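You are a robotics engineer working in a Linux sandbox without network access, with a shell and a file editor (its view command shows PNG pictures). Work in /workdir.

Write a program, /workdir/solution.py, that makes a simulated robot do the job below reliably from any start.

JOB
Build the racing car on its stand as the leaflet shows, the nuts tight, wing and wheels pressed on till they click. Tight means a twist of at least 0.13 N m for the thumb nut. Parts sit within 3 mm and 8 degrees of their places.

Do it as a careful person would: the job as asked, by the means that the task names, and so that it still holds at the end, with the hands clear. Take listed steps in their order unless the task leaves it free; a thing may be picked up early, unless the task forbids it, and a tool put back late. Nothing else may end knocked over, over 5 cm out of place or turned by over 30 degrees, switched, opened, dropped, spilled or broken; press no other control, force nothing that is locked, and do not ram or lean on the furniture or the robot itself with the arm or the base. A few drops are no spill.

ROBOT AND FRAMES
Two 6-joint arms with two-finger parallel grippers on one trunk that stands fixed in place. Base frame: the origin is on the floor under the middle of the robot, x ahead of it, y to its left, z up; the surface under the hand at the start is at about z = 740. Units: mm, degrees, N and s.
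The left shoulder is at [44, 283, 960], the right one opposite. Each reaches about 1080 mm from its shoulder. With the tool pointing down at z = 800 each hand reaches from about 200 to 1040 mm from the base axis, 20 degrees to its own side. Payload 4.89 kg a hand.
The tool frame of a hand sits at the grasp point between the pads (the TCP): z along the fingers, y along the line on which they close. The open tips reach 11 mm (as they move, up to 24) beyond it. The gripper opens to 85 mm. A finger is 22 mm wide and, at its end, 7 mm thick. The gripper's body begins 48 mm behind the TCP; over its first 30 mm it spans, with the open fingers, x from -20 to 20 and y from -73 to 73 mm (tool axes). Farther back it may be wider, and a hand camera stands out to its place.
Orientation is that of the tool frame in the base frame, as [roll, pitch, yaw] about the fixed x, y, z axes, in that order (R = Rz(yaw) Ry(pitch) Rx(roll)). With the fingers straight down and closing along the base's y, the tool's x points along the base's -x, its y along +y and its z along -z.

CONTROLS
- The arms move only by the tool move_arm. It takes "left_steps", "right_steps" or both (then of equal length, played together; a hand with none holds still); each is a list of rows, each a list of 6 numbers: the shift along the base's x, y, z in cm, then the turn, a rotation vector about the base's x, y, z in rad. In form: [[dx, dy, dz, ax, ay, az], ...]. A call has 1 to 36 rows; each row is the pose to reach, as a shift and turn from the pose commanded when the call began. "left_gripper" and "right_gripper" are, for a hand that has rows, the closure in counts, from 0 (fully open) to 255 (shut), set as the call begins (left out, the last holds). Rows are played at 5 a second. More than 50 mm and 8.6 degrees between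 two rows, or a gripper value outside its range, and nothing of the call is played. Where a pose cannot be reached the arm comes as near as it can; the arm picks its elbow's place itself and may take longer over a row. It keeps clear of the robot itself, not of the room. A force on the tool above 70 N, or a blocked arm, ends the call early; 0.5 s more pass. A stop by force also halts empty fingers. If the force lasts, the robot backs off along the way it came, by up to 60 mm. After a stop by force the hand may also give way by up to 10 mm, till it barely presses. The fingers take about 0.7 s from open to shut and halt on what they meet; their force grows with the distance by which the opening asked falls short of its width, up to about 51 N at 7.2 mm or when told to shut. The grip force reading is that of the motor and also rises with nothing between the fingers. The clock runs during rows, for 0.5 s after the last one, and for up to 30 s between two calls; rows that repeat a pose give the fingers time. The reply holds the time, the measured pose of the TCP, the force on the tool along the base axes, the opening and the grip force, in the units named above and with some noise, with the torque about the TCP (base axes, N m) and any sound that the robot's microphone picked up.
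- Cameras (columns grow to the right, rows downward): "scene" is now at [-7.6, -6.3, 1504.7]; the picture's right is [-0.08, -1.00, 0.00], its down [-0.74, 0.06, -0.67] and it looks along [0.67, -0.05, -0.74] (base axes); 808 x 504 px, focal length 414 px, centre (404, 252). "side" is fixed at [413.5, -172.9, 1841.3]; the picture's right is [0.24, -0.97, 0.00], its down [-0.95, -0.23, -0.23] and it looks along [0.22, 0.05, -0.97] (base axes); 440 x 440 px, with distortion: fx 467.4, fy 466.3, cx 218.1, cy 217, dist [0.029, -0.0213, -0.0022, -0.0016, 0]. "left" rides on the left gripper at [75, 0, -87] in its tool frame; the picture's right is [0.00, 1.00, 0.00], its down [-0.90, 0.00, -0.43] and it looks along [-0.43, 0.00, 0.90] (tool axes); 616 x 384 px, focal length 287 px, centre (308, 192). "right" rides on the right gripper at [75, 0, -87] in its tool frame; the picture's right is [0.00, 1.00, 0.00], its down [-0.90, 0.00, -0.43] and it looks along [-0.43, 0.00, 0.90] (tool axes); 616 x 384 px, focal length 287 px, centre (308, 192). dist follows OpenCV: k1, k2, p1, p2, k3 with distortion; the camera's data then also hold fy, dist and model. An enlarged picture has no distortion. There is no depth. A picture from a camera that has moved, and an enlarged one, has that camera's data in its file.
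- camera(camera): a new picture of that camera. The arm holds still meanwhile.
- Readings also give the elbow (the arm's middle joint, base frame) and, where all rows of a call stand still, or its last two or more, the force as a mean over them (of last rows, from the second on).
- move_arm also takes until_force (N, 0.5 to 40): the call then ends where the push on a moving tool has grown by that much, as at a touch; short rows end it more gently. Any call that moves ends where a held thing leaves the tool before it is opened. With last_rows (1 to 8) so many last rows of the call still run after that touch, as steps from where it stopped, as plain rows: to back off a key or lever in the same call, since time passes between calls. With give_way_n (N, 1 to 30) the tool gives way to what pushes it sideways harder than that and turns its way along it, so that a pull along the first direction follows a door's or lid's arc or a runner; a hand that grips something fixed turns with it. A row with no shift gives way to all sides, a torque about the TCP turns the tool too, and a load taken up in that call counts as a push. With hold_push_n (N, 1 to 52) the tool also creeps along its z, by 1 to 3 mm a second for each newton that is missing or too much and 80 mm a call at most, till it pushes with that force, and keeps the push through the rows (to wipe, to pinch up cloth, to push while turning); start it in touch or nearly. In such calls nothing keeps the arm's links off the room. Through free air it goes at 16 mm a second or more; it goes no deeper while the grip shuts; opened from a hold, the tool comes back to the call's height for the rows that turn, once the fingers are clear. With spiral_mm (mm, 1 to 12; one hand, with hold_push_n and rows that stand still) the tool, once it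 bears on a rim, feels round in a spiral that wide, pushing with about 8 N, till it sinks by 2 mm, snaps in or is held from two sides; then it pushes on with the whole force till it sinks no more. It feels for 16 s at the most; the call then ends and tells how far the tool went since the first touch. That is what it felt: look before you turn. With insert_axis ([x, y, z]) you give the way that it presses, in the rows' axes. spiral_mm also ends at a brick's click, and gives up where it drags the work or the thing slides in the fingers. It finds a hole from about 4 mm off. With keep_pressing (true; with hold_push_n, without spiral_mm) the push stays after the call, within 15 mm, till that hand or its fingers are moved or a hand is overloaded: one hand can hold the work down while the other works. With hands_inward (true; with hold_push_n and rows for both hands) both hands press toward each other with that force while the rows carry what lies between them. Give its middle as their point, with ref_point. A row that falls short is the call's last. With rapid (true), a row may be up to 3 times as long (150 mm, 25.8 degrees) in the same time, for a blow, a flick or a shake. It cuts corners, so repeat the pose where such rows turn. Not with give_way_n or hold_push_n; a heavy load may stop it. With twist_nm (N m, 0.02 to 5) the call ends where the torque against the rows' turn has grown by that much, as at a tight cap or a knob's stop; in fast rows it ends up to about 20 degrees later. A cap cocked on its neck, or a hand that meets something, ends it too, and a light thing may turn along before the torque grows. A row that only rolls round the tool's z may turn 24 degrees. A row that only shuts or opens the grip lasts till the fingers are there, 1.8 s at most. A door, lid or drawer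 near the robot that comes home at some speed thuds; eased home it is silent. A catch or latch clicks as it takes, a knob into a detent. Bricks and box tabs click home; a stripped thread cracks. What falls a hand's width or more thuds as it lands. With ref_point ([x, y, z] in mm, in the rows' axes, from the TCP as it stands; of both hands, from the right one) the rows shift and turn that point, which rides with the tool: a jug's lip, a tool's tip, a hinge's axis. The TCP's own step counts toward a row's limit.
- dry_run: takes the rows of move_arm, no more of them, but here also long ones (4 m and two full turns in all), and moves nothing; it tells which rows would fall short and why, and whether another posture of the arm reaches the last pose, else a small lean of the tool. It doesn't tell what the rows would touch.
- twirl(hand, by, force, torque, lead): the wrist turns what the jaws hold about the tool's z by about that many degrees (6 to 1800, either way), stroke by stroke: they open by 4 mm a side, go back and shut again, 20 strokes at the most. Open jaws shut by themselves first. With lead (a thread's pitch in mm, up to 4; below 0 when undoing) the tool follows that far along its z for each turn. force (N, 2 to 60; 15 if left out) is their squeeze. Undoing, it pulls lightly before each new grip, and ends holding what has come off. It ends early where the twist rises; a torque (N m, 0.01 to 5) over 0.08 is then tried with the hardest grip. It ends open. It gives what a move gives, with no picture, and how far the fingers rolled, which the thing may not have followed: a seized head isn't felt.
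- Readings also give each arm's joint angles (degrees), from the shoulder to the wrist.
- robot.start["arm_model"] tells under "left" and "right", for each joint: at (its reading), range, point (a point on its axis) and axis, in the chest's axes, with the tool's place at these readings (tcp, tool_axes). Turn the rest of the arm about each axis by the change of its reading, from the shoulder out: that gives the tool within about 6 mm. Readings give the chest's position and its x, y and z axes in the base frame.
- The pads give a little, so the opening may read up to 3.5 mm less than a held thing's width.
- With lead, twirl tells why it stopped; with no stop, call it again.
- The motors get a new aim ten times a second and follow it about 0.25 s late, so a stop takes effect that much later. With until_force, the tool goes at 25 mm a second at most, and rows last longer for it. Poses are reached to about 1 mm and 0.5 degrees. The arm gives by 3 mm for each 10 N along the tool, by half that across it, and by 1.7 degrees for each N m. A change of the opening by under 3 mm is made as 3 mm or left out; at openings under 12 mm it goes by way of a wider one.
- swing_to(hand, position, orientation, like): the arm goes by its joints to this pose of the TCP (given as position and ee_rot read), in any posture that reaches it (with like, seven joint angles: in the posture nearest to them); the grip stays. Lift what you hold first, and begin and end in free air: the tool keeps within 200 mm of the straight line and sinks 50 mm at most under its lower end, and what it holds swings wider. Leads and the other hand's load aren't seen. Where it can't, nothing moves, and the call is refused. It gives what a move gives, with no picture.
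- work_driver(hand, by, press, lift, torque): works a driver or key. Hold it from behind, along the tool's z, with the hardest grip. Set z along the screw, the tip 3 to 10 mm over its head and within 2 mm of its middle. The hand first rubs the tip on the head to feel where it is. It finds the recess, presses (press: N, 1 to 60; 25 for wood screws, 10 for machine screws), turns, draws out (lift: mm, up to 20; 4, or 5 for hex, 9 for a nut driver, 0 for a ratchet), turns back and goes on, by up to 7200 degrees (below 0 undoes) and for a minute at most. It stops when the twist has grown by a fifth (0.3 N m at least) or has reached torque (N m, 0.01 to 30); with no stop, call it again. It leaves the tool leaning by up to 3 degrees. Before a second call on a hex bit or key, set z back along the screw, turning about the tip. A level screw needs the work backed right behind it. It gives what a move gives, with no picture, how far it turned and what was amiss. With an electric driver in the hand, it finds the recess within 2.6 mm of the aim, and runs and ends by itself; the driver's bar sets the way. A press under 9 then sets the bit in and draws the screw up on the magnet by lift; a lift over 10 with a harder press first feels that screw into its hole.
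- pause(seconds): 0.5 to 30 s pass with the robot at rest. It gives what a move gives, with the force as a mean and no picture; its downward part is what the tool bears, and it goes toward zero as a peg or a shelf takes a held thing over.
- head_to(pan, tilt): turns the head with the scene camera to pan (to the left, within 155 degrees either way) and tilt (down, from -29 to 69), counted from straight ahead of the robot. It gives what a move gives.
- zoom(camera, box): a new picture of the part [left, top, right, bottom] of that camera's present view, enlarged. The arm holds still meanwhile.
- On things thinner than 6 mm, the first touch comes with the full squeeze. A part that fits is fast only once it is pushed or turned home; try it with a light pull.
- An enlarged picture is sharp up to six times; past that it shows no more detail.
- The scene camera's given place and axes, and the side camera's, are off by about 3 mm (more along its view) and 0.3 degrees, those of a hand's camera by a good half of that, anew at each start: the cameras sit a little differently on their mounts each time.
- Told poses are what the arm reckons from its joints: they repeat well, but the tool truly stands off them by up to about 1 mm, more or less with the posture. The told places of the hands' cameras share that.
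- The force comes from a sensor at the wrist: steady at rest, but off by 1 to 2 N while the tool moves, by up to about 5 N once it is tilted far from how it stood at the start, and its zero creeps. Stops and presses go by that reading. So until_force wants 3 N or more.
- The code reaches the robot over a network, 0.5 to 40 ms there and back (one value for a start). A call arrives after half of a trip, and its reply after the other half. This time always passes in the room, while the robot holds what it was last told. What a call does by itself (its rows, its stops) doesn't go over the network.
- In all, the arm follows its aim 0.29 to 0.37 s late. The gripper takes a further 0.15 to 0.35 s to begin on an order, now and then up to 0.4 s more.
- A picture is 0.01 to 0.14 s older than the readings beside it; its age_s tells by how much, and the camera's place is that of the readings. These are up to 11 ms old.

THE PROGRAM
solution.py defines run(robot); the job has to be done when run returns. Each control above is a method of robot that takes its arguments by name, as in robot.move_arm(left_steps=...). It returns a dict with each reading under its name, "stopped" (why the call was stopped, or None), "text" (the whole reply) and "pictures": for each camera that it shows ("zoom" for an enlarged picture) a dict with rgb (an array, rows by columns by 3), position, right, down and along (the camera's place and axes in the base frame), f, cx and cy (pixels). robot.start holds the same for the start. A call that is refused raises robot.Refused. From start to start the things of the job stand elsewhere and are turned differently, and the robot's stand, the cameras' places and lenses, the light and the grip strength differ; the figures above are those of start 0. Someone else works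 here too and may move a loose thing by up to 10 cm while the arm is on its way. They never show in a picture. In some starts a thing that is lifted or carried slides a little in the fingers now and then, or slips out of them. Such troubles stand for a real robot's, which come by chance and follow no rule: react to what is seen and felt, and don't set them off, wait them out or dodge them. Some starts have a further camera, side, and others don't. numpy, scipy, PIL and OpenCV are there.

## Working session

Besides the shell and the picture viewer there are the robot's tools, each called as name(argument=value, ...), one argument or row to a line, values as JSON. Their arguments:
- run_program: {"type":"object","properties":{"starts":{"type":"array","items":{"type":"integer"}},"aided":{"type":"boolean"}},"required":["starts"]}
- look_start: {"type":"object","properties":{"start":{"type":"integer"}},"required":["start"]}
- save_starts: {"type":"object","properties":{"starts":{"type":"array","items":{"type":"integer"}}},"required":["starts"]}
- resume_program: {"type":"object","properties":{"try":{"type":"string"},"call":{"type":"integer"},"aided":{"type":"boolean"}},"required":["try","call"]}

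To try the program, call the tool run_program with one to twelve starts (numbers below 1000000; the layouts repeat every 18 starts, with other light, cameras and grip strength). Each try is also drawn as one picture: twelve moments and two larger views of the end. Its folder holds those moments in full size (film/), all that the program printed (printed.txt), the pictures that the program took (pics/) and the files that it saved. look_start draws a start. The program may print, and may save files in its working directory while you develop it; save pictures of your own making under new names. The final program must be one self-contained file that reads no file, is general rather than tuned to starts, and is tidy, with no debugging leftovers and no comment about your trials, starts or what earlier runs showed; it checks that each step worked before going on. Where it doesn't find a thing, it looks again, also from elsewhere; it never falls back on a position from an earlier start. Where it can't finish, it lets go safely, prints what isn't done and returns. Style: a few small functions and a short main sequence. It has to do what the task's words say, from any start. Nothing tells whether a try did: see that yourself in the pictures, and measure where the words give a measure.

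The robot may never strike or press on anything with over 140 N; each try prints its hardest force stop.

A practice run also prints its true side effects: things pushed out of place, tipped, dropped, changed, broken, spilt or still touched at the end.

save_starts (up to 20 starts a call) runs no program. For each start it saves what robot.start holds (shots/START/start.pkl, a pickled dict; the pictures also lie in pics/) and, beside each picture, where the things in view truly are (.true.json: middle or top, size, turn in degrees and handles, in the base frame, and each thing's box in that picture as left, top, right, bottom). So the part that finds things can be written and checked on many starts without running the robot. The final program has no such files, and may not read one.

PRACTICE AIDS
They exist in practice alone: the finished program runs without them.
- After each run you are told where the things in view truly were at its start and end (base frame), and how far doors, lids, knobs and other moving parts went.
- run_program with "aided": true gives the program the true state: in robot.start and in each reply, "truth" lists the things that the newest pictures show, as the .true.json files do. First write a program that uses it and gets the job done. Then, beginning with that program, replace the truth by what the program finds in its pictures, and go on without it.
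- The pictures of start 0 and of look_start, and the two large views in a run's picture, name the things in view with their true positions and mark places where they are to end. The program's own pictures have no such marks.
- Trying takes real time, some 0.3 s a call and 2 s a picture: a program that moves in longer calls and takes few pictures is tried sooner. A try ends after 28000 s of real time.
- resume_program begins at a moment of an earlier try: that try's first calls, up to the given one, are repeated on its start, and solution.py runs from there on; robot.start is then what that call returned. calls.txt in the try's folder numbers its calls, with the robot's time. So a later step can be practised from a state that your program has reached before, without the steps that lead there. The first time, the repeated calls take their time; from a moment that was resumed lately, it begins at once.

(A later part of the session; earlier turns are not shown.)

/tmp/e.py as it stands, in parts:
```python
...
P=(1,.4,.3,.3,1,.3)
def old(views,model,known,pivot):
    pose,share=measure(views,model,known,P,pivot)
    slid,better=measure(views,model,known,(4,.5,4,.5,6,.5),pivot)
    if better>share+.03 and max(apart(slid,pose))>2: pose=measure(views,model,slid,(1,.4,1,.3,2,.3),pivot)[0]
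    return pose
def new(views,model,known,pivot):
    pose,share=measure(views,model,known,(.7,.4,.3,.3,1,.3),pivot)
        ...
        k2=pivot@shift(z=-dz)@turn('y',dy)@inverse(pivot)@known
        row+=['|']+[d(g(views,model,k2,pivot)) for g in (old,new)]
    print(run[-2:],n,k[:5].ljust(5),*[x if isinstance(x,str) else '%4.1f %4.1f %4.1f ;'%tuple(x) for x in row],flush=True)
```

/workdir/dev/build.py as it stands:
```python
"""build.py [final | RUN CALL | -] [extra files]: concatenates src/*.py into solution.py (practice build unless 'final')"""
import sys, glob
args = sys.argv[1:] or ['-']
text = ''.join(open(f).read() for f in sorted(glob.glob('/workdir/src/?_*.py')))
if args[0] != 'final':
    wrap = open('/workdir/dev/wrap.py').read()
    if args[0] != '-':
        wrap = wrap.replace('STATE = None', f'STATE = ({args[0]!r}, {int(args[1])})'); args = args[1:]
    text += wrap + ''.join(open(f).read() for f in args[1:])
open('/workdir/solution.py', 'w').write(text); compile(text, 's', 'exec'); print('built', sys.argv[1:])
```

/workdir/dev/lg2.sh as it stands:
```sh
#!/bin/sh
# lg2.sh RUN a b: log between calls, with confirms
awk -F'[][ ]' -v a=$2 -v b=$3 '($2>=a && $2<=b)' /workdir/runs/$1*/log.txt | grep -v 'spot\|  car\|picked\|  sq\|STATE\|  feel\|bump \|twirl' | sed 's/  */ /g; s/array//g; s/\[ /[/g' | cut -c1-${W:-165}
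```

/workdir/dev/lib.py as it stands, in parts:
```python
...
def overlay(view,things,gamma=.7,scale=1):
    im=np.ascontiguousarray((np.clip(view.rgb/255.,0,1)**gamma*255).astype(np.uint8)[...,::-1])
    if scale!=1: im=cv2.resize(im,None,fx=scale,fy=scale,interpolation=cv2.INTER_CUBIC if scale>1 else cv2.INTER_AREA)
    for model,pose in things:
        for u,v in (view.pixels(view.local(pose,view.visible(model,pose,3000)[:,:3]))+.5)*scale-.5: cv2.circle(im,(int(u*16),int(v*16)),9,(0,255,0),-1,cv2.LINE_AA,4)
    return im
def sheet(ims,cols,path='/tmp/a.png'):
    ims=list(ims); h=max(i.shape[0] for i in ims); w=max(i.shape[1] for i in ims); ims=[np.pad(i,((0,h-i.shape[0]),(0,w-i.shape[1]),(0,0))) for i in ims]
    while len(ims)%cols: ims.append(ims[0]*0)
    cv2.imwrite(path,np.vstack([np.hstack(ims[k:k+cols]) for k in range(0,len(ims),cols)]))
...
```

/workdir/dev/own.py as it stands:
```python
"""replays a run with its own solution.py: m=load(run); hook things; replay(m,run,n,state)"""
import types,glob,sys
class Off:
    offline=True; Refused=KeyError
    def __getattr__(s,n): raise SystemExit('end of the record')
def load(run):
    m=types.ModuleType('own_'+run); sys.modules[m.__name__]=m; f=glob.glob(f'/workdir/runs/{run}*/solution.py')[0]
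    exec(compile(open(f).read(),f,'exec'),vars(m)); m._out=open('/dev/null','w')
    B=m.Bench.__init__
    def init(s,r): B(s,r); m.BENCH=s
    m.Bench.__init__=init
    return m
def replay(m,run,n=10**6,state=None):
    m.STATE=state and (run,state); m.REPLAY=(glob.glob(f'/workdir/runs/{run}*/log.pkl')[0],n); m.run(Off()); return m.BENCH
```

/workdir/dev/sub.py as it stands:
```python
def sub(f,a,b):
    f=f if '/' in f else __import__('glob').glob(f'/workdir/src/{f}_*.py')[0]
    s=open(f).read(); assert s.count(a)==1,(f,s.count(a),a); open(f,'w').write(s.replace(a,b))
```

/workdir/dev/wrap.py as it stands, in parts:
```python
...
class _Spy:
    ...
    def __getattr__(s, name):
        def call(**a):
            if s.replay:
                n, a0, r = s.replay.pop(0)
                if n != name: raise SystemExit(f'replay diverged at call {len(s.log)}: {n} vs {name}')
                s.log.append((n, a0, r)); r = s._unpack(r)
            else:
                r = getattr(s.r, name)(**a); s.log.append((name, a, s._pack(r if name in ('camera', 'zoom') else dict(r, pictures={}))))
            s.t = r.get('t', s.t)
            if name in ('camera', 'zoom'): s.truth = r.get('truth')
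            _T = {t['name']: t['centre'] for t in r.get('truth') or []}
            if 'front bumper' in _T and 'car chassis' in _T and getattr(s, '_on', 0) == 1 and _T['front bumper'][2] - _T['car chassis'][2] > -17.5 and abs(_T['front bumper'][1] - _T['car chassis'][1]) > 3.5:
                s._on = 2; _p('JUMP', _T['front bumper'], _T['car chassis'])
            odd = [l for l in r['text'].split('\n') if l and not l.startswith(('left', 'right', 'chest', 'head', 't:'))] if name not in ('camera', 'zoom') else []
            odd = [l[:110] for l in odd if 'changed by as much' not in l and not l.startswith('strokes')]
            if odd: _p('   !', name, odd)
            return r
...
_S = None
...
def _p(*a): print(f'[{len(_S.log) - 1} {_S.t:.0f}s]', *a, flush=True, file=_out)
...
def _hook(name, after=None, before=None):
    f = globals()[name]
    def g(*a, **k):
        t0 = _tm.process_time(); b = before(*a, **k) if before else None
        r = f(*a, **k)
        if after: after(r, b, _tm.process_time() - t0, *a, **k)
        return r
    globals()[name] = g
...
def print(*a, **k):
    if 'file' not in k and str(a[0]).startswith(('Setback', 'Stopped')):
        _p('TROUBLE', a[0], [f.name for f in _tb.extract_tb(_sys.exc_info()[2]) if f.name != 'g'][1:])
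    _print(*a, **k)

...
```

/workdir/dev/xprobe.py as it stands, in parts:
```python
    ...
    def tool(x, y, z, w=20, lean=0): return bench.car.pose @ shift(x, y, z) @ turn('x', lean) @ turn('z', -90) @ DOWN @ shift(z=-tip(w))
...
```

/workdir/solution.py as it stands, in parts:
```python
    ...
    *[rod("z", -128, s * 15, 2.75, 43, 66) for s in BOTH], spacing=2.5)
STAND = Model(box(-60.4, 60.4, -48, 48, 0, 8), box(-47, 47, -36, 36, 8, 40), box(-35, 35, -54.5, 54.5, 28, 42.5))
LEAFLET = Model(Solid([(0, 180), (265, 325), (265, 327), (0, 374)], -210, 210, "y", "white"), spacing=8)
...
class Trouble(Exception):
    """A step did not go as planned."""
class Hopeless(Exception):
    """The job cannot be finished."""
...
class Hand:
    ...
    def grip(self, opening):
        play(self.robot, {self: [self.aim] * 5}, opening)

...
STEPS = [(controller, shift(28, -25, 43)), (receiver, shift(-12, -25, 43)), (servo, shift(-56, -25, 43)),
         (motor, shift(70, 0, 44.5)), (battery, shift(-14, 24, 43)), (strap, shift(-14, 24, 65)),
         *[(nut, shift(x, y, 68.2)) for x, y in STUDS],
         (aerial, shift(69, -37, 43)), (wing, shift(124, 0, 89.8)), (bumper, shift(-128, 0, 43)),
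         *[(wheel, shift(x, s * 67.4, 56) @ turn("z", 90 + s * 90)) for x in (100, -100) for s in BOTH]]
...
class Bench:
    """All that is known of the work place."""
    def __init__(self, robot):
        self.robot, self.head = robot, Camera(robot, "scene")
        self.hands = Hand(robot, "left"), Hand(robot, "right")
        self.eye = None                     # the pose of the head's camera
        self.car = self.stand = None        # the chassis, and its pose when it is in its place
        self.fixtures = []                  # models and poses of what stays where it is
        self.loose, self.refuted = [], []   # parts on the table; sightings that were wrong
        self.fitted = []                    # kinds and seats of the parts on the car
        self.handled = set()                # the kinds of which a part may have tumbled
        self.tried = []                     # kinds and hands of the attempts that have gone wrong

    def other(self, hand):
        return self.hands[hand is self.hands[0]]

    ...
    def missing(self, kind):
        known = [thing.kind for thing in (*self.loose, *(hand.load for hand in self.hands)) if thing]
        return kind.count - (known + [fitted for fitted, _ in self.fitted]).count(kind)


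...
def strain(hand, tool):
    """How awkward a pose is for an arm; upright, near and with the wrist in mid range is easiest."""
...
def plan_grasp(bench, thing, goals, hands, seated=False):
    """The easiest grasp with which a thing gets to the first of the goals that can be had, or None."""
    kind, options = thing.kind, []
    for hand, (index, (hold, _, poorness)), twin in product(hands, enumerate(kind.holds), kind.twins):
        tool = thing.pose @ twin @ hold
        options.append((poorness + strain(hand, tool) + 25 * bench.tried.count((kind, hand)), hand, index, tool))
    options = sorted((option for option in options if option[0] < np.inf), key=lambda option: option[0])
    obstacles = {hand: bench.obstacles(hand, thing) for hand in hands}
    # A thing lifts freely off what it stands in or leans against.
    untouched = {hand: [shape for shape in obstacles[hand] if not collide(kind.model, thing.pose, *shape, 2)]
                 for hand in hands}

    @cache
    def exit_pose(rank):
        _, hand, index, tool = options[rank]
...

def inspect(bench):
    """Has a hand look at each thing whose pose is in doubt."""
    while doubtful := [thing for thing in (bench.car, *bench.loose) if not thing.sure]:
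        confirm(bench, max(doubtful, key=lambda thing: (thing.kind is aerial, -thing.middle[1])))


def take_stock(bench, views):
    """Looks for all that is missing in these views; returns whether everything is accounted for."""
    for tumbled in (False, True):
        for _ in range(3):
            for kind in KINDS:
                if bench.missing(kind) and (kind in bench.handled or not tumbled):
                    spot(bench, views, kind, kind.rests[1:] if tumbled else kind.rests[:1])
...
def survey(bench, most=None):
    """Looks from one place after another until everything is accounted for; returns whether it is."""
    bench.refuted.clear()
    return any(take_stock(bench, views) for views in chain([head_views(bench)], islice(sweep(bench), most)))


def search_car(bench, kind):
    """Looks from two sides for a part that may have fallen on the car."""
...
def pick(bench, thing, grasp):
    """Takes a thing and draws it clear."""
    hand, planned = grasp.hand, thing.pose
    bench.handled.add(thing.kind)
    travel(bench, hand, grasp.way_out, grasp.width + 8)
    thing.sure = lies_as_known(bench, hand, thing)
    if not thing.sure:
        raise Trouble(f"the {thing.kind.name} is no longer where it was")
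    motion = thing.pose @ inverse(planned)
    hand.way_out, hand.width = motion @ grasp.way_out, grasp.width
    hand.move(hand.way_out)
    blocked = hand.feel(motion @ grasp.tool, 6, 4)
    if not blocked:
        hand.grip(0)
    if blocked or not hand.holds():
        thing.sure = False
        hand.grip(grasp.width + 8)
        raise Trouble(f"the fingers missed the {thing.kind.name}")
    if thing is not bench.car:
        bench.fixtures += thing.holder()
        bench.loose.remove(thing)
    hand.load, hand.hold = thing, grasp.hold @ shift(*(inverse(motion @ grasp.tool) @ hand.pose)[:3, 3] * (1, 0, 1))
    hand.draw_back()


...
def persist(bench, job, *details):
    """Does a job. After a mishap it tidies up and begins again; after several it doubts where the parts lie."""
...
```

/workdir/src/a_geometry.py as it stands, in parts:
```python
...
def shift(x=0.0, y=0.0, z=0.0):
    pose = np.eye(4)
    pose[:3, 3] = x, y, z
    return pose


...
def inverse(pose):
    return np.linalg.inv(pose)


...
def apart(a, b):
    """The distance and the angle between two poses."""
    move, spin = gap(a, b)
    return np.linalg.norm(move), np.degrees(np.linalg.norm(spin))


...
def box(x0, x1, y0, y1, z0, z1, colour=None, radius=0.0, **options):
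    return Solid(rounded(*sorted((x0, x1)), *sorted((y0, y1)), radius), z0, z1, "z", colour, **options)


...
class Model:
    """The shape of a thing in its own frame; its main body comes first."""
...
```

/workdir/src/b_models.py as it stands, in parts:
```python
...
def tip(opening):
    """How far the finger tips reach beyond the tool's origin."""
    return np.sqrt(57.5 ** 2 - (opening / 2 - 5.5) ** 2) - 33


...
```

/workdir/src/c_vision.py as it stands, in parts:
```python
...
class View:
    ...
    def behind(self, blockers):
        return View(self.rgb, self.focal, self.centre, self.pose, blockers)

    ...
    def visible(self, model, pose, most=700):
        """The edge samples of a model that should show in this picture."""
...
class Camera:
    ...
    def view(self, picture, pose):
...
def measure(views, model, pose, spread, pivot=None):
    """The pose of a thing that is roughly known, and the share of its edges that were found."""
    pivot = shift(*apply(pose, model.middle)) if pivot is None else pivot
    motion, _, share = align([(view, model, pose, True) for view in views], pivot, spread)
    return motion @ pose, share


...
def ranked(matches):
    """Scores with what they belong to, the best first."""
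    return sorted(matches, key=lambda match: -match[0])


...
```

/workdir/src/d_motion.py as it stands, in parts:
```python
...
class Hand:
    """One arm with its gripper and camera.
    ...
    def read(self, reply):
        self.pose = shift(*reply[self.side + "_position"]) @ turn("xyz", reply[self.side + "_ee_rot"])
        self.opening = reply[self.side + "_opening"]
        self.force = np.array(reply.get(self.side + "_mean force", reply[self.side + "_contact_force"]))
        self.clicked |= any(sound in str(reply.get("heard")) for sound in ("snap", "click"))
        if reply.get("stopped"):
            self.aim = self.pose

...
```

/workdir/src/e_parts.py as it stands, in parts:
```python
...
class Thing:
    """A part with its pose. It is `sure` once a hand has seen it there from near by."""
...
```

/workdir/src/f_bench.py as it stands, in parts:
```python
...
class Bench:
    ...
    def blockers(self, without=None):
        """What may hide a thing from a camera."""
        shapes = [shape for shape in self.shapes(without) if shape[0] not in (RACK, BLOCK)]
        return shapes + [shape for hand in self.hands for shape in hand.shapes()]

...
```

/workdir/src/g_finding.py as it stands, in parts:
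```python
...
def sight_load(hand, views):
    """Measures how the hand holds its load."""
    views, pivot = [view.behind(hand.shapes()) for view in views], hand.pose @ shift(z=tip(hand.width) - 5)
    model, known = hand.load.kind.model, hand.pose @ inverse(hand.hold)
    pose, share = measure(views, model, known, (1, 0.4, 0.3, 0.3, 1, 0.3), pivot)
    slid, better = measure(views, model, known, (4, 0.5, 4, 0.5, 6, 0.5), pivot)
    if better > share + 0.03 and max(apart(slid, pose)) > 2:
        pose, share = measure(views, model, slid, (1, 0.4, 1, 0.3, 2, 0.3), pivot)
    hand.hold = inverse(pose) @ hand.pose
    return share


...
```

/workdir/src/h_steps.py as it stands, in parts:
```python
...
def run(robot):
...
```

```bash
cd /workdir/dev && python3 - <<'EOF'
s=open('/tmp/e.py').read()
a=s.index('def old'); b=s.index('def new')
s=s[:a]+'''def old(views,model,known,pivot):
    fits=[]
    for doubt,slide,spread in ((0,0,(.7,.4,.3,.3,1,.3)),(.01,2.5,(.4,.4,1,.3,1.5,.3)),(.02,5,(.4,.4,1,.3,2.5,.3)),(.03,-2.5,(.4,.4,1,.3,1.5,.3)),(.12,0,(4,.5,4,.5,6,.5))):
        pose,share=measure(views,model,shift(*slide*pivot[:3,2])@known,spread,pivot); fits.append((share-doubt,pose))
    return ranked(fits)[0][1]
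'''+s[b:]
s=s.replace('for g in (old,new)','for g in (old,)')
open('/tmp/e.py','w').write(s)
EOF
export OMP_NUM_THREADS=1; PYTHONPATH=.:$PYTHONPATH python3 /tmp/e.py 0 > /tmp/e1.txt & PYTHONPATH=.:$PYTHONPATH python3 /tmp/e.py 1 > /tmp/e2.txt; wait; cat /tmp/e1.txt /tmp/e2.txt | sort -k3,3 -s 
```

```text
54 409 aeria  0.0 -0.0 -0.2 ; |  0.0  0.0 -0.2 ; |  0.0  0.0 -0.2 ; | -0.1 -4.0  1.3 ;
56 470 aeria -0.1  0.0  0.5 ; | -0.4  0.9  0.1 ; | -0.1 -0.1  0.8 ; | -0.0 -0.6  3.1 ;
56 749 aeria -0.5 -0.0  0.4 ; | -0.4 -0.0  0.4 ; | -0.2 -0.4  0.6 ; | -0.1 -1.0  2.8 ;
56 1039 aeria -0.9 -0.1 -0.7 ; | -0.8 -0.1 -0.7 ; |  0.6 -2.6 -0.1 ; | -0.1 -1.1  1.9 ;
50 372 aeria  0.1  0.0 -0.1 ; |  0.0  0.0 -0.1 ; |  0.0  0.1 -0.1 ; |  0.0 -4.0  1.4 ;
55 663 aeria  0.1 -0.0 -0.3 ; |  0.1 -0.0 -0.2 ; |  0.1  0.1 -0.2 ; | -0.1 -4.0  1.4 ;
36 361 batte  2.2 -0.3 -1.1 ; |  9.1 -5.7 11.0 ; |  8.6 -6.2  9.6 ; |  8.6 -6.2  9.6 ;
54 306 batte  0.2 -0.0  0.2 ; |  0.2 -0.0  0.2 ; |  0.2 -0.0  0.2 ; |  0.2 -0.0  0.2 ;
56 331 batte  0.4 -0.4 -0.0 ; |  0.4 -0.4 -0.0 ; |  0.4 -0.5 -0.0 ; |  0.4 -0.5  0.0 ;
50 239 batte -0.3 -0.0 -0.2 ; | -0.3 -0.1 -0.2 ; | -0.3 -0.1 -0.2 ; | -0.2 -0.2 -0.1 ;
55 124 batte -0.3 -0.1  0.1 ; | -0.3 -0.1  0.1 ; | -0.3 -0.2  0.2 ; | -0.2 -0.3  0.3 ;
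55 563 batte -0.0  0.2  0.6 ; | -0.0  0.2  0.6 ; | -0.1  0.2  0.6 ; | -0.0  0.1  0.6 ;
54 476 bumpe -0.6  0.0  0.2 ; | -0.5  0.0  0.2 ; | -0.4 -0.2  0.3 ; | -0.1 -0.7  0.7 ;
56 185 bumpe -0.1  0.0 -0.4 ; | -0.4  0.9 -1.2 ; | -0.5  0.9 -1.3 ; |  0.2 -1.0  0.9 ;
50 442 bumpe -0.8  0.1  0.2 ; | -0.7  0.0  0.2 ; | -0.5 -0.2  0.4 ; | -0.6 -0.0  0.4 ;
55 729 bumpe -0.7  0.2  0.5 ; | -0.9  0.6  0.3 ; | -0.9  0.6  0.3 ; | -0.7  0.3  0.6 ;
36 108 chass  0.1 -0.5  0.3 ; |  0.1 -0.5  0.3 ; |  0.1 -0.7  0.3 ; |  0.1 -0.8  0.2 ;
36 229 chass -0.2 -0.0 -0.1 ; | -0.2 -0.0 -0.1 ; | -0.2 -0.1 -0.1 ; | -0.2 -0.1 -0.1 ;
54 108 chass  0.3  0.0 -0.1 ; |  0.3  0.0 -0.1 ; |  0.3  0.0 -0.1 ; |  0.3 -0.1  0.0 ;
54 206 chass -0.3 -0.1 -0.1 ; | -0.3 -0.1 -0.1 ; | -0.3 -0.1 -0.2 ; | -0.3 -0.1 -0.1 ;
56 111 chass  0.1  0.1  0.1 ; |  0.1  0.1  0.1 ; |  0.1  0.2  0.1 ; |  0.1  0.1  0.1 ;
56 229 chass  0.3 -0.5 -0.1 ; |  0.3 -0.5 -0.1 ; |  0.3 -0.6 -0.1 ; |  0.3 -0.6 -0.1 ;
55 97 chass  0.5 -0.8  0.0 ; |  0.5 -1.0 -0.0 ; |  0.5 -1.1 -0.0 ; |  0.5 -1.2  0.0 ;
55 458 chass -0.1  0.2  0.1 ; | -0.1  0.3  0.0 ; | -0.1  0.3  0.0 ; | -0.1  0.3  0.0 ;
36 276 contr -0.4  0.2 -1.1 ; | -0.4  0.2 -1.1 ; | -0.4  0.4 -2.0 ; | -0.3  0.2 -0.8 ;
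54 226 contr -0.4  0.3 -1.5 ; | -0.4  0.3 -1.5 ; | -0.5  0.4 -1.6 ; | -0.5  0.3 -0.1 ;
56 208 contr  0.3  0.0 -0.4 ; |  0.3  0.0 -0.4 ; |  0.2  0.1 -0.7 ; |  0.4 -0.0  0.7 ;
56 248 contr -0.1  0.2 -1.8 ; | -0.1  0.2 -1.8 ; | -0.1  0.3 -2.0 ; | -0.2  0.4 -2.0 ;
50 98 contr -0.4  0.3 -0.4 ; | -0.3  0.3 -0.5 ; | -0.4  0.5 -1.5 ; | -0.4  0.3 -0.1 ;
55 169 contr -0.1  0.1 -0.5 ; | -0.4  0.8 -1.0 ; | -0.4  0.8 -1.5 ; | -0.3  0.6 -0.3 ;
55 479 contr -0.8  0.6 -1.6 ; | -0.8  0.6 -1.6 ; | -1.0  1.0 -1.5 ; | -0.9  1.0 -0.3 ;
36 141 motor -0.0  0.2  1.1 ; | -0.3  0.6  1.1 ; | -0.1  0.4  1.2 ; | -0.2  0.5  1.3 ;
36 207 motor  0.0  0.2  0.6 ; |  0.0  0.2  0.6 ; | -0.1  0.3  0.6 ; | -0.2  0.4  0.7 ;
36 339 motor -1.0  0.2 -0.1 ; | -0.9  0.2 -0.2 ; | -0.8  0.3 -1.4 ; | -1.0  0.1  1.2 ;
54 141 motor -0.1  0.2  0.3 ; | -0.1  0.2  0.4 ; | -0.2  0.3  0.4 ; | -0.2  0.4  0.4 ;
54 285 motor -0.2  0.4 -0.1 ; | -0.2  0.4 -0.1 ; | -0.2  0.6 -0.5 ; | -0.5  0.5  1.9 ;
56 141 motor  0.6  0.7  0.2 ; | -0.2  2.0 -0.1 ; | -0.2  2.1 -0.3 ; | -0.2  1.8  3.2 ;
56 309 motor  0.1  0.1 -0.1 ; |  0.1  0.1 -0.0 ; |  0.1  0.1  0.0 ; | -0.1 -0.0  2.1 ;
50 217 motor -0.2  1.5 -0.0 ; | -0.5  2.1 -1.0 ; | -0.5  2.0 -0.7 ; | -0.6  2.0  0.2 ;
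55 541 motor -0.3  0.2 -0.1 ; | -0.3  0.2 -0.1 ; | -0.3  0.3 -0.6 ; | -0.5  0.2  1.7 ;
36 163 nut   -0.1  0.0 -0.4 ; | -0.5  0.8 -0.7 ; | -0.5  0.8 -1.2 ; | -0.3  0.4  0.1 ;
36 185 nut   -0.1  0.0 -0.5 ; | -0.5  0.7 -0.9 ; | -0.5  0.7 -1.5 ; | -0.3  0.4 -0.3 ;
54 163 nut   -0.0  0.0 -0.3 ; | -0.0  0.0 -0.3 ; | -0.1  0.1 -0.6 ; | -0.2  0.3 -0.0 ;
54 185 nut   -0.1  0.0 -0.4 ; | -0.1  0.0 -0.4 ; | -0.1 -0.0 -0.7 ; | -0.2  0.3 -0.2 ;
54 349 nut   -0.2 -0.1 -0.8 ; | -0.2 -0.1 -0.8 ; | -0.0 -0.4 -1.4 ; | -0.2 -0.1 -1.3 ;
54 378 nut   -0.1 -0.1 -1.0 ; |  0.5 -1.0 -1.9 ; |  1.5 -2.3 -0.8 ; | -0.1 -0.2 -1.8 ;
56 374 nut    0.0 -0.1 -1.2 ; |  0.5 -0.8 -1.3 ; |  1.5 -2.1 -0.6 ; |  0.6 -0.8 -0.3 ;
56 399 nut   -1.7 -0.2  0.1 ; |  0.1 -3.4 -1.4 ; |  0.5 -4.0 -1.5 ; |  0.0 -3.1 -0.3 ;
50 282 nut   -0.4 -0.0 -1.0 ; | -0.6  0.3 -1.6 ; | -0.6  0.2 -2.4 ; | -0.3 -0.2 -1.5 ;
50 311 nut   -0.1  0.1 -0.4 ; | -0.5  0.8 -1.0 ; | -0.6  0.9 -1.4 ; | -0.3  0.5 -0.3 ;
50 332 nut   -0.1 -0.1 -1.0 ; |  0.4 -0.9 -1.8 ; |  0.1 -0.4 -1.7 ; | -0.1 -0.1 -1.6 ;
55 436 nut   -0.2 -0.0 -0.2 ; | -0.2 -0.0 -0.2 ; | -0.1 -0.2 -0.3 ; | -0.3  0.1  0.4 ;
55 607 nut   -0.3 -0.0 -1.2 ; | -0.6  0.4 -1.7 ; | -0.6  0.4 -2.2 ; | -0.4  0.0 -1.5 ;
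55 635 nut    0.0 -0.0 -0.7 ; | -0.4  0.6 -1.1 ; |  0.1 -0.1 -1.3 ; | -0.2  0.3 -0.9 ;
36 297 recei -0.2 -0.1  0.4 ; | -0.1 -0.1  0.4 ; | -0.1 -0.2  0.5 ; |  0.1 -0.4  0.6 ;
54 244 recei  0.1 -0.0  0.2 ; |  0.1 -0.0  0.2 ; |  0.1 -0.1  0.3 ; |  0.2 -0.2  0.5 ;
56 163 recei -0.2 -0.1 -0.8 ; | -0.2 -0.1 -0.8 ; | -0.1 -0.3 -1.0 ; | -0.2 -0.1 -0.9 ;
56 267 recei -0.1 -0.3  0.1 ; | -0.1 -0.3  0.1 ; |  0.0 -0.5  0.1 ; |  0.2 -0.7  0.3 ;
50 119 recei  1.2  0.4  1.4 ; | -0.1  2.0  0.3 ; |  0.1  1.8  0.4 ; |  0.0  1.9  0.4 ;
55 195 recei -0.4  0.2  0.2 ; | -0.7  0.9  0.5 ; | -0.7  0.9  0.7 ; | -0.5  0.7  1.0 ;
55 501 recei -0.2  0.2  0.3 ; | -0.3  0.4  0.2 ; | -0.3  0.4  0.2 ; | -0.2  0.3  0.2 ;
36 318 servo  0.3 -0.2  0.3 ; | -0.7  0.8 -0.4 ; |  0.9 -2.5 -1.1 ; |  0.8 -0.8  0.7 ;
54 264 servo  0.1  0.0  0.2 ; | -0.5  0.7 -0.1 ; |  1.0 -2.5 -0.9 ; |  0.6 -0.4  0.7 ;
56 288 servo  0.6  0.1 -0.4 ; | -0.0  1.2 -0.1 ; |  0.2  0.9 -0.2 ; |  0.1  1.0 -0.1 ;
50 199 servo -0.4  0.4 -0.1 ; | -0.7  0.8 -0.1 ; | -0.7  0.8 -0.1 ; | -0.6  0.7 -0.0 ;
55 523 servo -0.7  0.3 -0.3 ; | -0.7  0.2 -0.3 ; | -0.7  0.3 -0.3 ; | -0.8  0.5 -0.2 ;
36 402 strap -0.2  0.1 -0.4 ; | -0.2  0.1 -0.4 ; | -0.2  0.2 -0.5 ; |  0.2 -2.1 -2.4 ;
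54 328 strap  0.4 -0.1 -0.3 ; |  0.4 -0.1 -0.3 ; |  0.4 -0.1 -0.2 ; |  0.4 -0.3 -0.1 ;
56 352 strap  0.6 -0.3 -0.7 ; |  0.6 -0.3 -0.7 ; |  0.6 -0.4 -0.7 ; |  0.6 -0.4 -0.7 ;
50 260 strap -0.2 -0.0 -0.5 ; | -0.2 -0.0 -0.5 ; | -0.2 -0.1 -0.5 ; | -0.2  0.0 -0.5 ;
55 147 strap -0.2  0.3  0.2 ; | -0.5  1.4 -0.4 ; | -0.3  0.9 -0.1 ; | -0.5  1.2 -0.2 ;
55 585 strap  0.1 -0.1 -0.4 ; |  0.1 -0.1 -0.4 ; |  0.1 -0.2 -0.3 ; |  0.1 -0.2 -0.4 ;
54 496 wheel -0.9  0.3 -1.1 ; | -0.9  0.3 -1.1 ; |  0.2 -2.6  1.0 ; | -1.0  0.5 -1.1 ;
54 562 wheel -0.2  0.2 -1.0 ; | -0.2  0.2 -1.0 ; | -0.2  0.2 -1.0 ; | -0.2  0.3 -1.0 ;
54 726 wheel -1.1  0.2 -0.9 ; | -1.1  0.3 -0.8 ; |  0.0 -2.7  0.8 ; |  0.0 -2.7  0.9 ;
54 800 wheel  0.1  0.1 -0.2 ; |  0.1  0.1 -0.2 ; |  1.2 -2.1 -0.8 ; | -0.3  0.8  0.3 ;
50 481 wheel -0.8  0.3 -0.7 ; | -0.7  0.3 -0.7 ; |  0.6 -2.9  1.3 ; | -0.9  0.5 -0.6 ;
50 527 wheel -0.3  0.4 -1.1 ; | -0.3  0.4 -1.1 ; | -0.3  0.5 -1.0 ; | -0.4  0.5 -1.0 ;
50 575 wheel -1.2  0.3 -0.3 ; | -1.1  0.2 -0.3 ; |  0.1 -2.2 -0.8 ; | -1.1  0.3 -0.5 ;
50 663 wheel -0.3  0.0 -0.0 ; | -0.3  0.0 -0.0 ; |  0.8 -2.1 -0.8 ; | -0.4  0.1  0.1 ;
55 758 wheel -1.5  0.5 -1.0 ; | -1.7  1.0 -1.2 ; | -1.5  0.8 -1.3 ; | -0.5 -2.2  1.3 ;
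55 804 wheel  0.2  0.3 -0.9 ; |  0.2  0.3 -0.9 ; |  0.0  0.5 -0.9 ; |  0.0  0.5 -0.8 ;
55 852 wheel -1.1  0.4 -1.0 ; | -1.1  0.3 -1.1 ; |  0.2 -2.2 -1.3 ; |  0.1 -2.7  1.1 ;
55 897 wheel  0.1  0.2 -0.1 ; |  0.1  0.2 -0.1 ; |  1.2 -2.0 -0.8 ; |  0.1  0.2 -0.0 ;
54 430 wing  -0.3  0.6 -0.8 ; | -0.3  0.6 -0.8 ; | -0.4  0.7 -0.9 ; | -0.4  0.7 -0.7 ;
50 391 wing  -0.5  0.4 -0.9 ; | -0.5  0.4 -0.9 ; | -0.5  0.4 -1.0 ; | -0.5  0.4 -0.7 ;
55 684 wing  -0.8  1.0  0.1 ; | -0.8  1.2 -0.4 ; | -0.8  1.2 -0.3 ; | -0.8  1.1  0.3 ;
```

```bash
cd /workdir/dev && python3 - <<'EOF'
from sub import sub
sub('g','''    """Measures how the hand holds its load."""
    views, pivot = [view.behind(hand.shapes()) for view in views], hand.pose @ shift(z=tip(hand.width) - 5)
    model, known = hand.load.kind.model, hand.pose @ inverse(hand.hold)
    pose, share = measure(views, model, known, (1, 0.4, 0.3, 0.3, 1, 0.3), pivot)
    slid, better = measure(views, model, known, (4, 0.5, 4, 0.5, 6, 0.5), pivot)
    if better > share + 0.03 and max(apart(slid, pose)) > 2:
        pose, share = measure(views, model, slid, (1, 0.4, 1, 0.3, 2, 0.3), pivot)
    hand.hold = inverse(pose) @ hand.pose
    return share
''','''    """Measures how the hand holds its load: much as it was taken, unless a slide along the fingers fits better."""
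    views, pivot = [view.behind(hand.shapes()) for view in views], hand.pose @ shift(z=tip(hand.width) - 5)
    model, known, slack = hand.load.kind.model, hand.carried().pose, (0.4, 0.4, 1, 0.3, 2, 0.3)
    pose, share = measure(views, model, known, (0.8, 0.4, 0.3, 0.3, 1, 0.3), pivot)
    for slide, spread, doubt in ((2.5, slack, 0.003), (5, slack, 0.03), (-2.5, slack, 0.03),
                                 (0, (4, 0.5, 4, 0.5, 6, 0.5), 0.1)):
        slid, better = measure(views, model, shift(*slide * pivot[:3, 2]) @ known, spread, pivot)
        if better > share + doubt and apart(inverse(slid) @ pivot, inverse(pose) @ pivot)[0] > 1.6:
            pose, share = slid, better
    hand.hold = inverse(pose) @ hand.pose
    return share
''')
s=open('/tmp/e.py').read()
a=s.index('def old'); b=s.index('def new')
s=s[:a]+'''def old(views,model,known,pivot):
    class H:
        pose=tool; width=w; load=Thing(kind,known)
        def shapes(s): return views[0].blockers
        def carried(s): return s.load
    h=H(); sight_load(h,views); return tool@inverse(h.hold)
'''+s[b:]
s=s.replace(',(4,3))',')')
s=s.replace("    print(run[-2:]","    if np.abs(row[2]-row[0]).max()>.5 or np.abs(row[4]-row[0])[:2].max()>1: print(run[-2:]")
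open('/tmp/e.py','w').write(s)
EOF
export OMP_NUM_THREADS=1; PYTHONPATH=.:$PYTHONPATH python3 /tmp/e.py 0 > /tmp/e1.txt & PYTHONPATH=.:$PYTHONPATH python3 /tmp/e.py 1 > /tmp/e2.txt; wait; cat /tmp/e1.txt /tmp/e2.txt | sort -k3,3 -s 
```

```text
56 1039 aeria -0.9 -0.1 -0.7 ; | -0.8 -0.1 -0.7 ; |  0.7 -2.6 -0.1 ;
36 361 batte  2.2 -0.3 -1.1 ; |  9.1 -5.7 11.0 ; |  8.6 -6.2  9.6 ;
36 108 chass  0.1 -0.5  0.3 ; |  0.1 -0.5  0.3 ; |  0.2 -1.8 -0.5 ;
36 229 chass -0.2 -0.0 -0.1 ; | -0.2 -0.0 -0.1 ; | -0.0 -1.3 -1.0 ;
55 458 chass -0.1  0.2  0.1 ; | -0.1  0.2  0.1 ; |  0.0 -0.9 -0.8 ;
36 339 motor -1.0  0.2 -0.1 ; | -0.9  0.2 -0.2 ; | -0.4 -0.9  0.0 ;
56 141 motor  0.6  0.7  0.2 ; | -0.3  2.4 -0.9 ; | -0.0  1.8  0.3 ;
56 374 nut    0.0 -0.1 -1.2 ; |  0.0 -0.1 -1.2 ; |  1.5 -2.2 -0.6 ;
56 399 nut   -1.7 -0.2  0.1 ; |  0.1 -3.4 -1.8 ; | -0.3 -2.7 -1.0 ;
50 119 recei  1.2  0.4  1.4 ; | -0.1  2.0  0.3 ; |  0.1  1.8  0.4 ;
36 318 servo  0.3 -0.2  0.3 ; |  0.3 -0.2  0.3 ; |  0.9 -2.5 -1.1 ;
54 264 servo  0.1  0.0  0.2 ; |  0.1  0.0  0.2 ; |  1.0 -2.5 -0.9 ;
56 352 strap  0.6 -0.3 -0.7 ; |  0.6 -0.3 -0.7 ; |  0.8 -1.8  0.2 ;
54 726 wheel -1.1  0.2 -0.9 ; | -1.2  0.3 -0.8 ; |  0.0 -2.7  0.9 ;
54 800 wheel  0.1  0.1 -0.2 ; |  0.1  0.1 -0.2 ; |  1.2 -2.2 -0.8 ;
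50 575 wheel -1.2  0.3 -0.3 ; | -1.2  0.2 -0.3 ; |  0.1 -2.2 -0.8 ;
50 663 wheel -0.3  0.0 -0.0 ; | -0.3  0.0 -0.0 ; |  0.9 -2.1 -0.8 ;
55 852 wheel -1.1  0.4 -1.0 ; | -1.1  0.4 -1.0 ; |  0.2 -2.2 -1.3 ;
55 897 wheel  0.1  0.2 -0.1 ; |  0.1  0.1 -0.1 ; |  1.2 -2.0 -0.8 ;
```

```bash
cd /workdir/dev && sh lg2.sh 047_start55 205 300 | grep -v "confirm" | head -20; python3 - <<'EOF'
import pickle
L=pickle.load(open('/workdir/runs/047_start55/log.pkl','rb'))
for n in range(205,232):
    name,a,r=L[n]
    if r.get('stopped'): print(n,r['left_position'],r['left_ee_rot'],r['left_contact_force'],r['left_wrist_torque'],r['left_opening'],r['stopped'][:60])
EOF
head -1 ../runs/047_start55/log.txt | cut -c1-80
```

```text
[207 354s] plan thumb nut aside ('left', 0, 0, ([0. , 0. , 3.5]), ([377., -170., 740., -45.])) 1.1s
[210 360s] last look thumb nut True 0.61 [0.4 1.7] true-est [-0.3 0.4 -0.5] yaw 21.0 tilt 0
[213 367s] TROUBLE Setback: the fingers missed the thumb nut. ['clear_stand', '<genexpr>', 'set_aside', 'pick']
[226 380s] plan thumb nut aside ('left', 0, 0, ([0. , 0. , 3.5]), ([377., -170., 740., -45.])) 0.9s
[229 386s] last look thumb nut True 0.60 [0.1 1.2] true-est [-0.4 0.4 -0.5] yaw 21.0 tilt 0
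[232 393s] TROUBLE Setback: the fingers missed the thumb nut. ['clear_stand', '<genexpr>', 'set_aside', 'pick']
212 [541.7, 47.9, 771.6] [-179.8, -0.3, -179.8] [1.1, 0.2, 0.3] [0.01, 0.12, 0.02] 27.6 stopped in row 14 (left hand): the force on the tool changed
231 [541.6, 48.0, 771.7] [-180.0, -0.1, 178.3] [0.4, 0.3, 1.0] [0.07, 0.04, 0.01] 26.8 stopped in row 14 (left hand): the force on the tool changed
[32 44s] car [616.6   9.5 739.   -0.1] leaflet y -1.0 [array([-1.61,  1.07, -1.1
```

```bash
cd /workdir/dev && cat > /tmp/e.py <<'EOF'
from own import *
import numpy as np,cv2,lib
m=load('047_start55'); V=[]
f=m.Hand.look
def g(h,*a):
    r=f(h,*a); V.append((len(m._S.log)-1,r)); return r
m.Hand.look=g
b=replay(m,'047_start55',226)
print([n for n,_ in V][-8:])
ims=[]
for n,r in V[-4:]:
    v=r[0]; v.blockers=[]
    ims.append(lib.overlay(v,[(m.STAND,b.stand)],scale=1.3))
lib.sheet(ims,2)
EOF
OMP_NUM_THREADS=1 PYTHONPATH=.:$PYTHONPATH python3 /tmp/e.py
```

```text
Setback: the fingers missed the thumb nut.
[183, 188, 195, 202, 205, 210, 217, 220]
```

View /tmp/a.png

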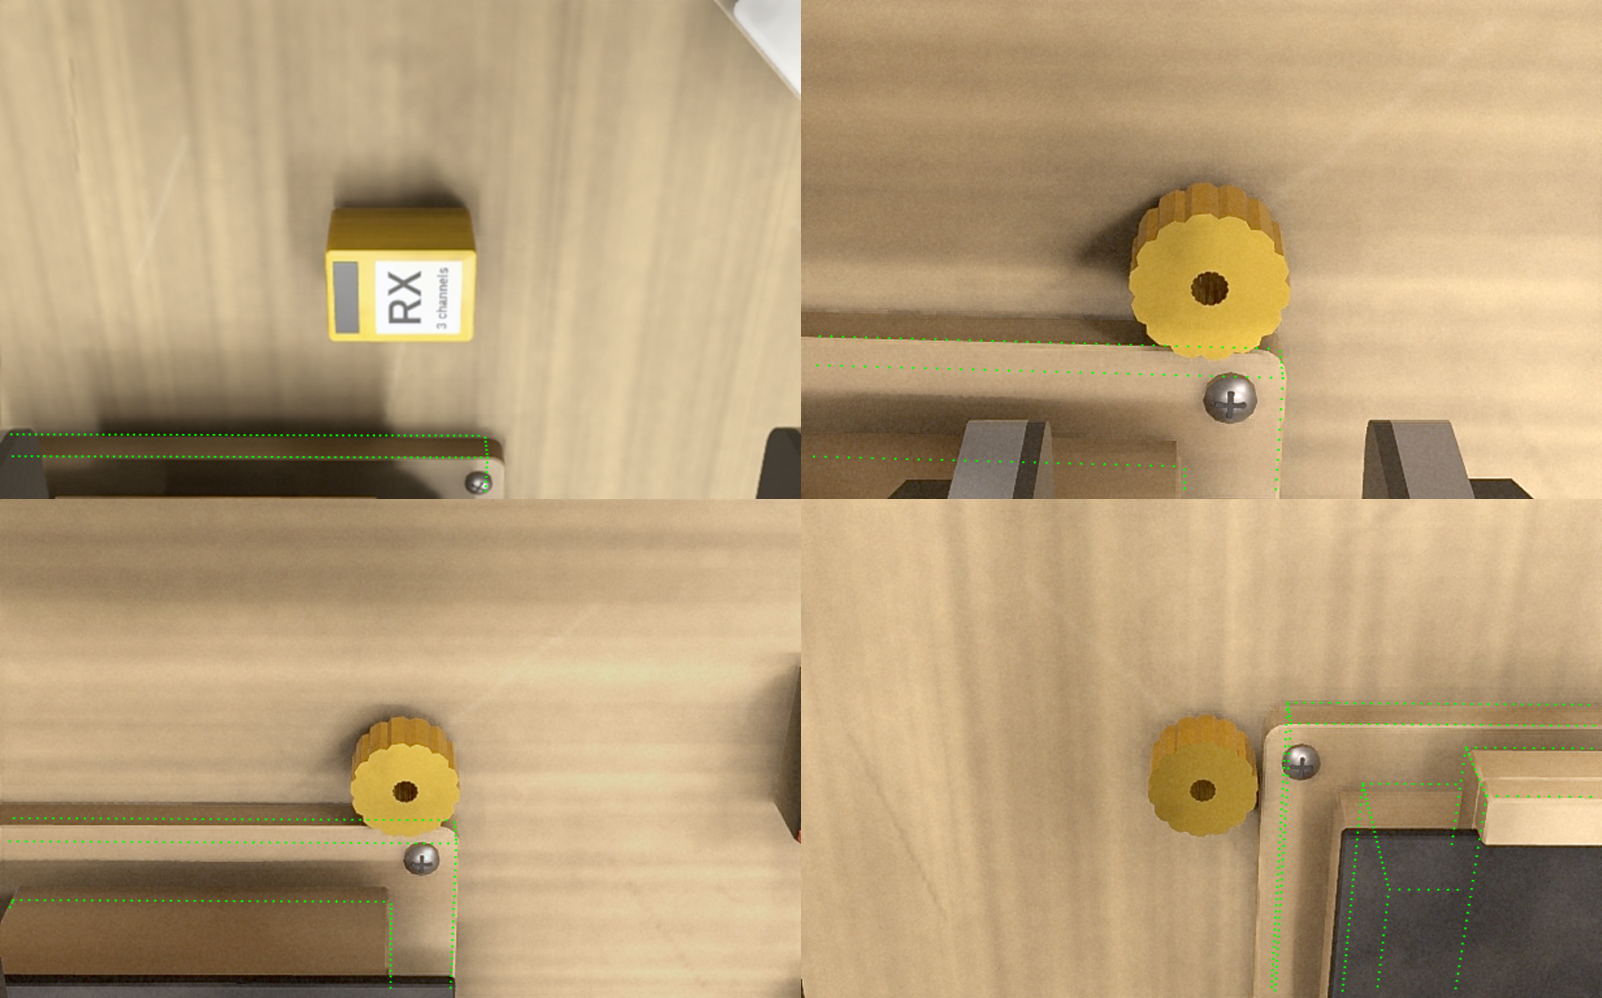

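```bash
cd /workdir/dev && cat > /tmp/e.py <<'EOF'
from own import *
import numpy as np,cv2,lib
m=load('047_start55'); V=[]
f=m.Hand.look
def g(h,*a):
    r=f(h,*a); V.append((len(m._S.log)-1,r,m.BENCH.blockers() if m.BENCH.car else [])); return r
m.Hand.look=g
b=replay(m,'047_start55',206)
S=lib.Model(lib.box(-64,57,-48,48,0,8),lib.box(-50.5,43.5,-36,36,8,40),lib.box(-35,35,-54.5,54.5,28,42.5))
ims=[]
for n,r,bl in V:
    v=r[0]; v.blockers=[]
    if n>100 and len(v.visible(m.STAND,b.stand))>230: ims.append(lib.overlay(v,[(S,b.stand)],scale=1.3))
print(len(ims)); lib.sheet(ims[:4],2)
EOF
OMP_NUM_THREADS=1 PYTHONPATH=.:$PYTHONPATH python3 /tmp/e.py
```

```text
6
```

View /tmp/a.png

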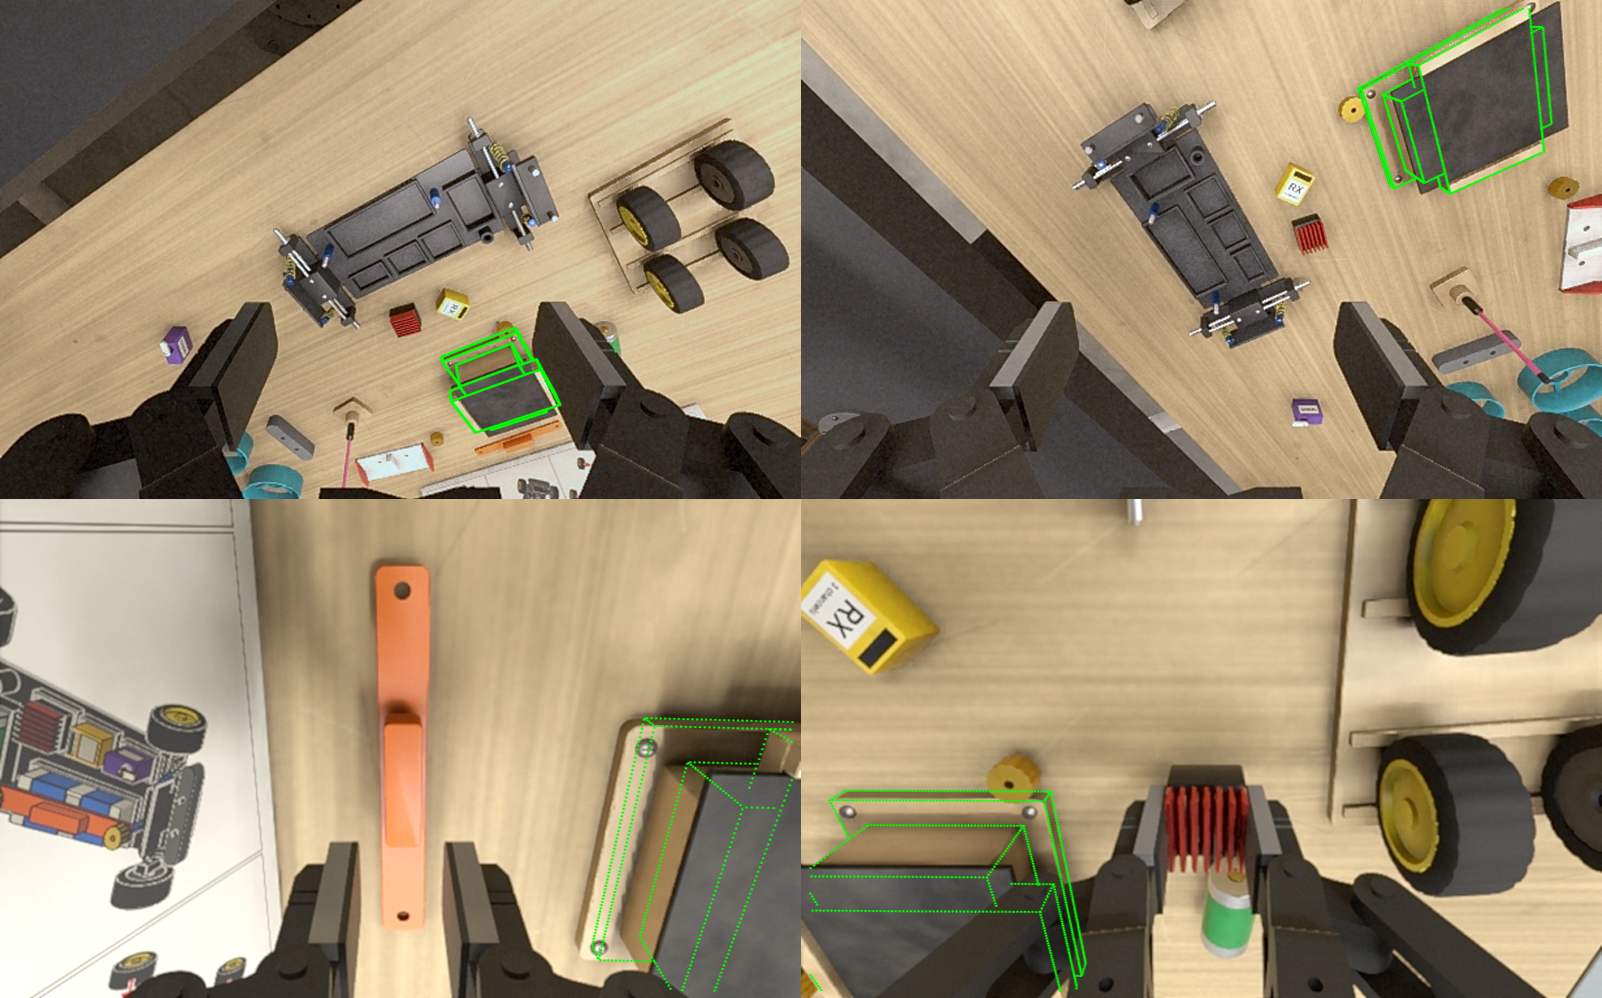

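```bash
cd /workdir/dev && python3 - <<'EOF'
from sub import sub
sub('b','STAND = Model(box(-60.4, 60.4, -48, 48, 0, 8), box(-47, 47, -36, 36, 8, 40), box(-35, 35, -54.5, 54.5, 28, 42.5))',
 'STAND = Model(box(-64.3, 64.3, -48, 48, 0, 8), box(-50.5, 50.5, -38, 38, 8, 40), box(-35, 35, -54.5, 54.5, 28, 42.5))')
sub('f','''        self.tried = []                     # kinds and hands of the attempts that have gone wrong
''','''        self.tried = []                     # kinds and hands of the attempts that have gone wrong
        self.blocked = []                   # poses of a tool that it could not get to
''')
sub('f','''        options.append((poorness + strain(hand, tool) + 25 * bench.tried.count((kind, hand)), hand, index, tool))
''','''        failures = bench.tried.count((kind, hand)) + 3 * sum(
            np.linalg.norm(tool - other) < 5 and abs(tool[:3, 1] @ other[:3, 1]) > 0.9 for other in bench.blocked)
        options.append((poorness + strain(hand, tool) + 25 * failures, hand, index, tool))
''')
sub('h','''    if not blocked:
        hand.grip(0)
''','''    if blocked:
        bench.blocked.append(grasp.tool)
    else:
        hand.grip(0)
''')
sub('g','''    inspect(bench)
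    if bench.missing(kind):
        bench.handled.add(kind)
        survey(bench, 0)
        search_car(bench, kind)
    if bench.missing(kind):
        survey(bench)
    if things := [thing for thing in bench.loose if thing.kind is kind]:
        return things
    raise Trouble(f"the {kind.name} cannot be found")
''','''    inspect(bench)
    for _ in range(2):
        if bench.missing(kind):
            bench.handled.add(kind)
            survey(bench, 0)
            search_car(bench, kind)
        if bench.missing(kind):
            survey(bench)
        if things := [thing for thing in bench.loose if thing.kind is kind]:
            return things
    raise Hopeless(f"the {kind.name} cannot be found")
''')
sub('/workdir/dev/wrap.py','''        def call(**a):
''','''        def call(**a):
            if len(s.log) > 1700: raise SystemExit('call cap')
''')
EOF
cat > xbump.py <<'EOF'

# ---- experiment: the bumper alone
def _run(robot):
    bench = Bench(robot); persist(bench, find_car); persist(bench, lambda b: survey(b, 0))
    if not [t for t in bench.loose if t.kind is bumper]: return
    persist(bench, fit, *STEPS[10])
_hook('let_go', lambda r, b, t, bench, hand: _p('RELEASE', [(t['name'][-6:], t['centre'], t['tilt']) for n in (-3, -2, -1) for t in _S.log[n][2]['truth'] if t['name'] in ('car chassis', 'front bumper')]))
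EOF
python3 build.py - xbump.py
```

```text
built ['-', 'xbump.py']
```

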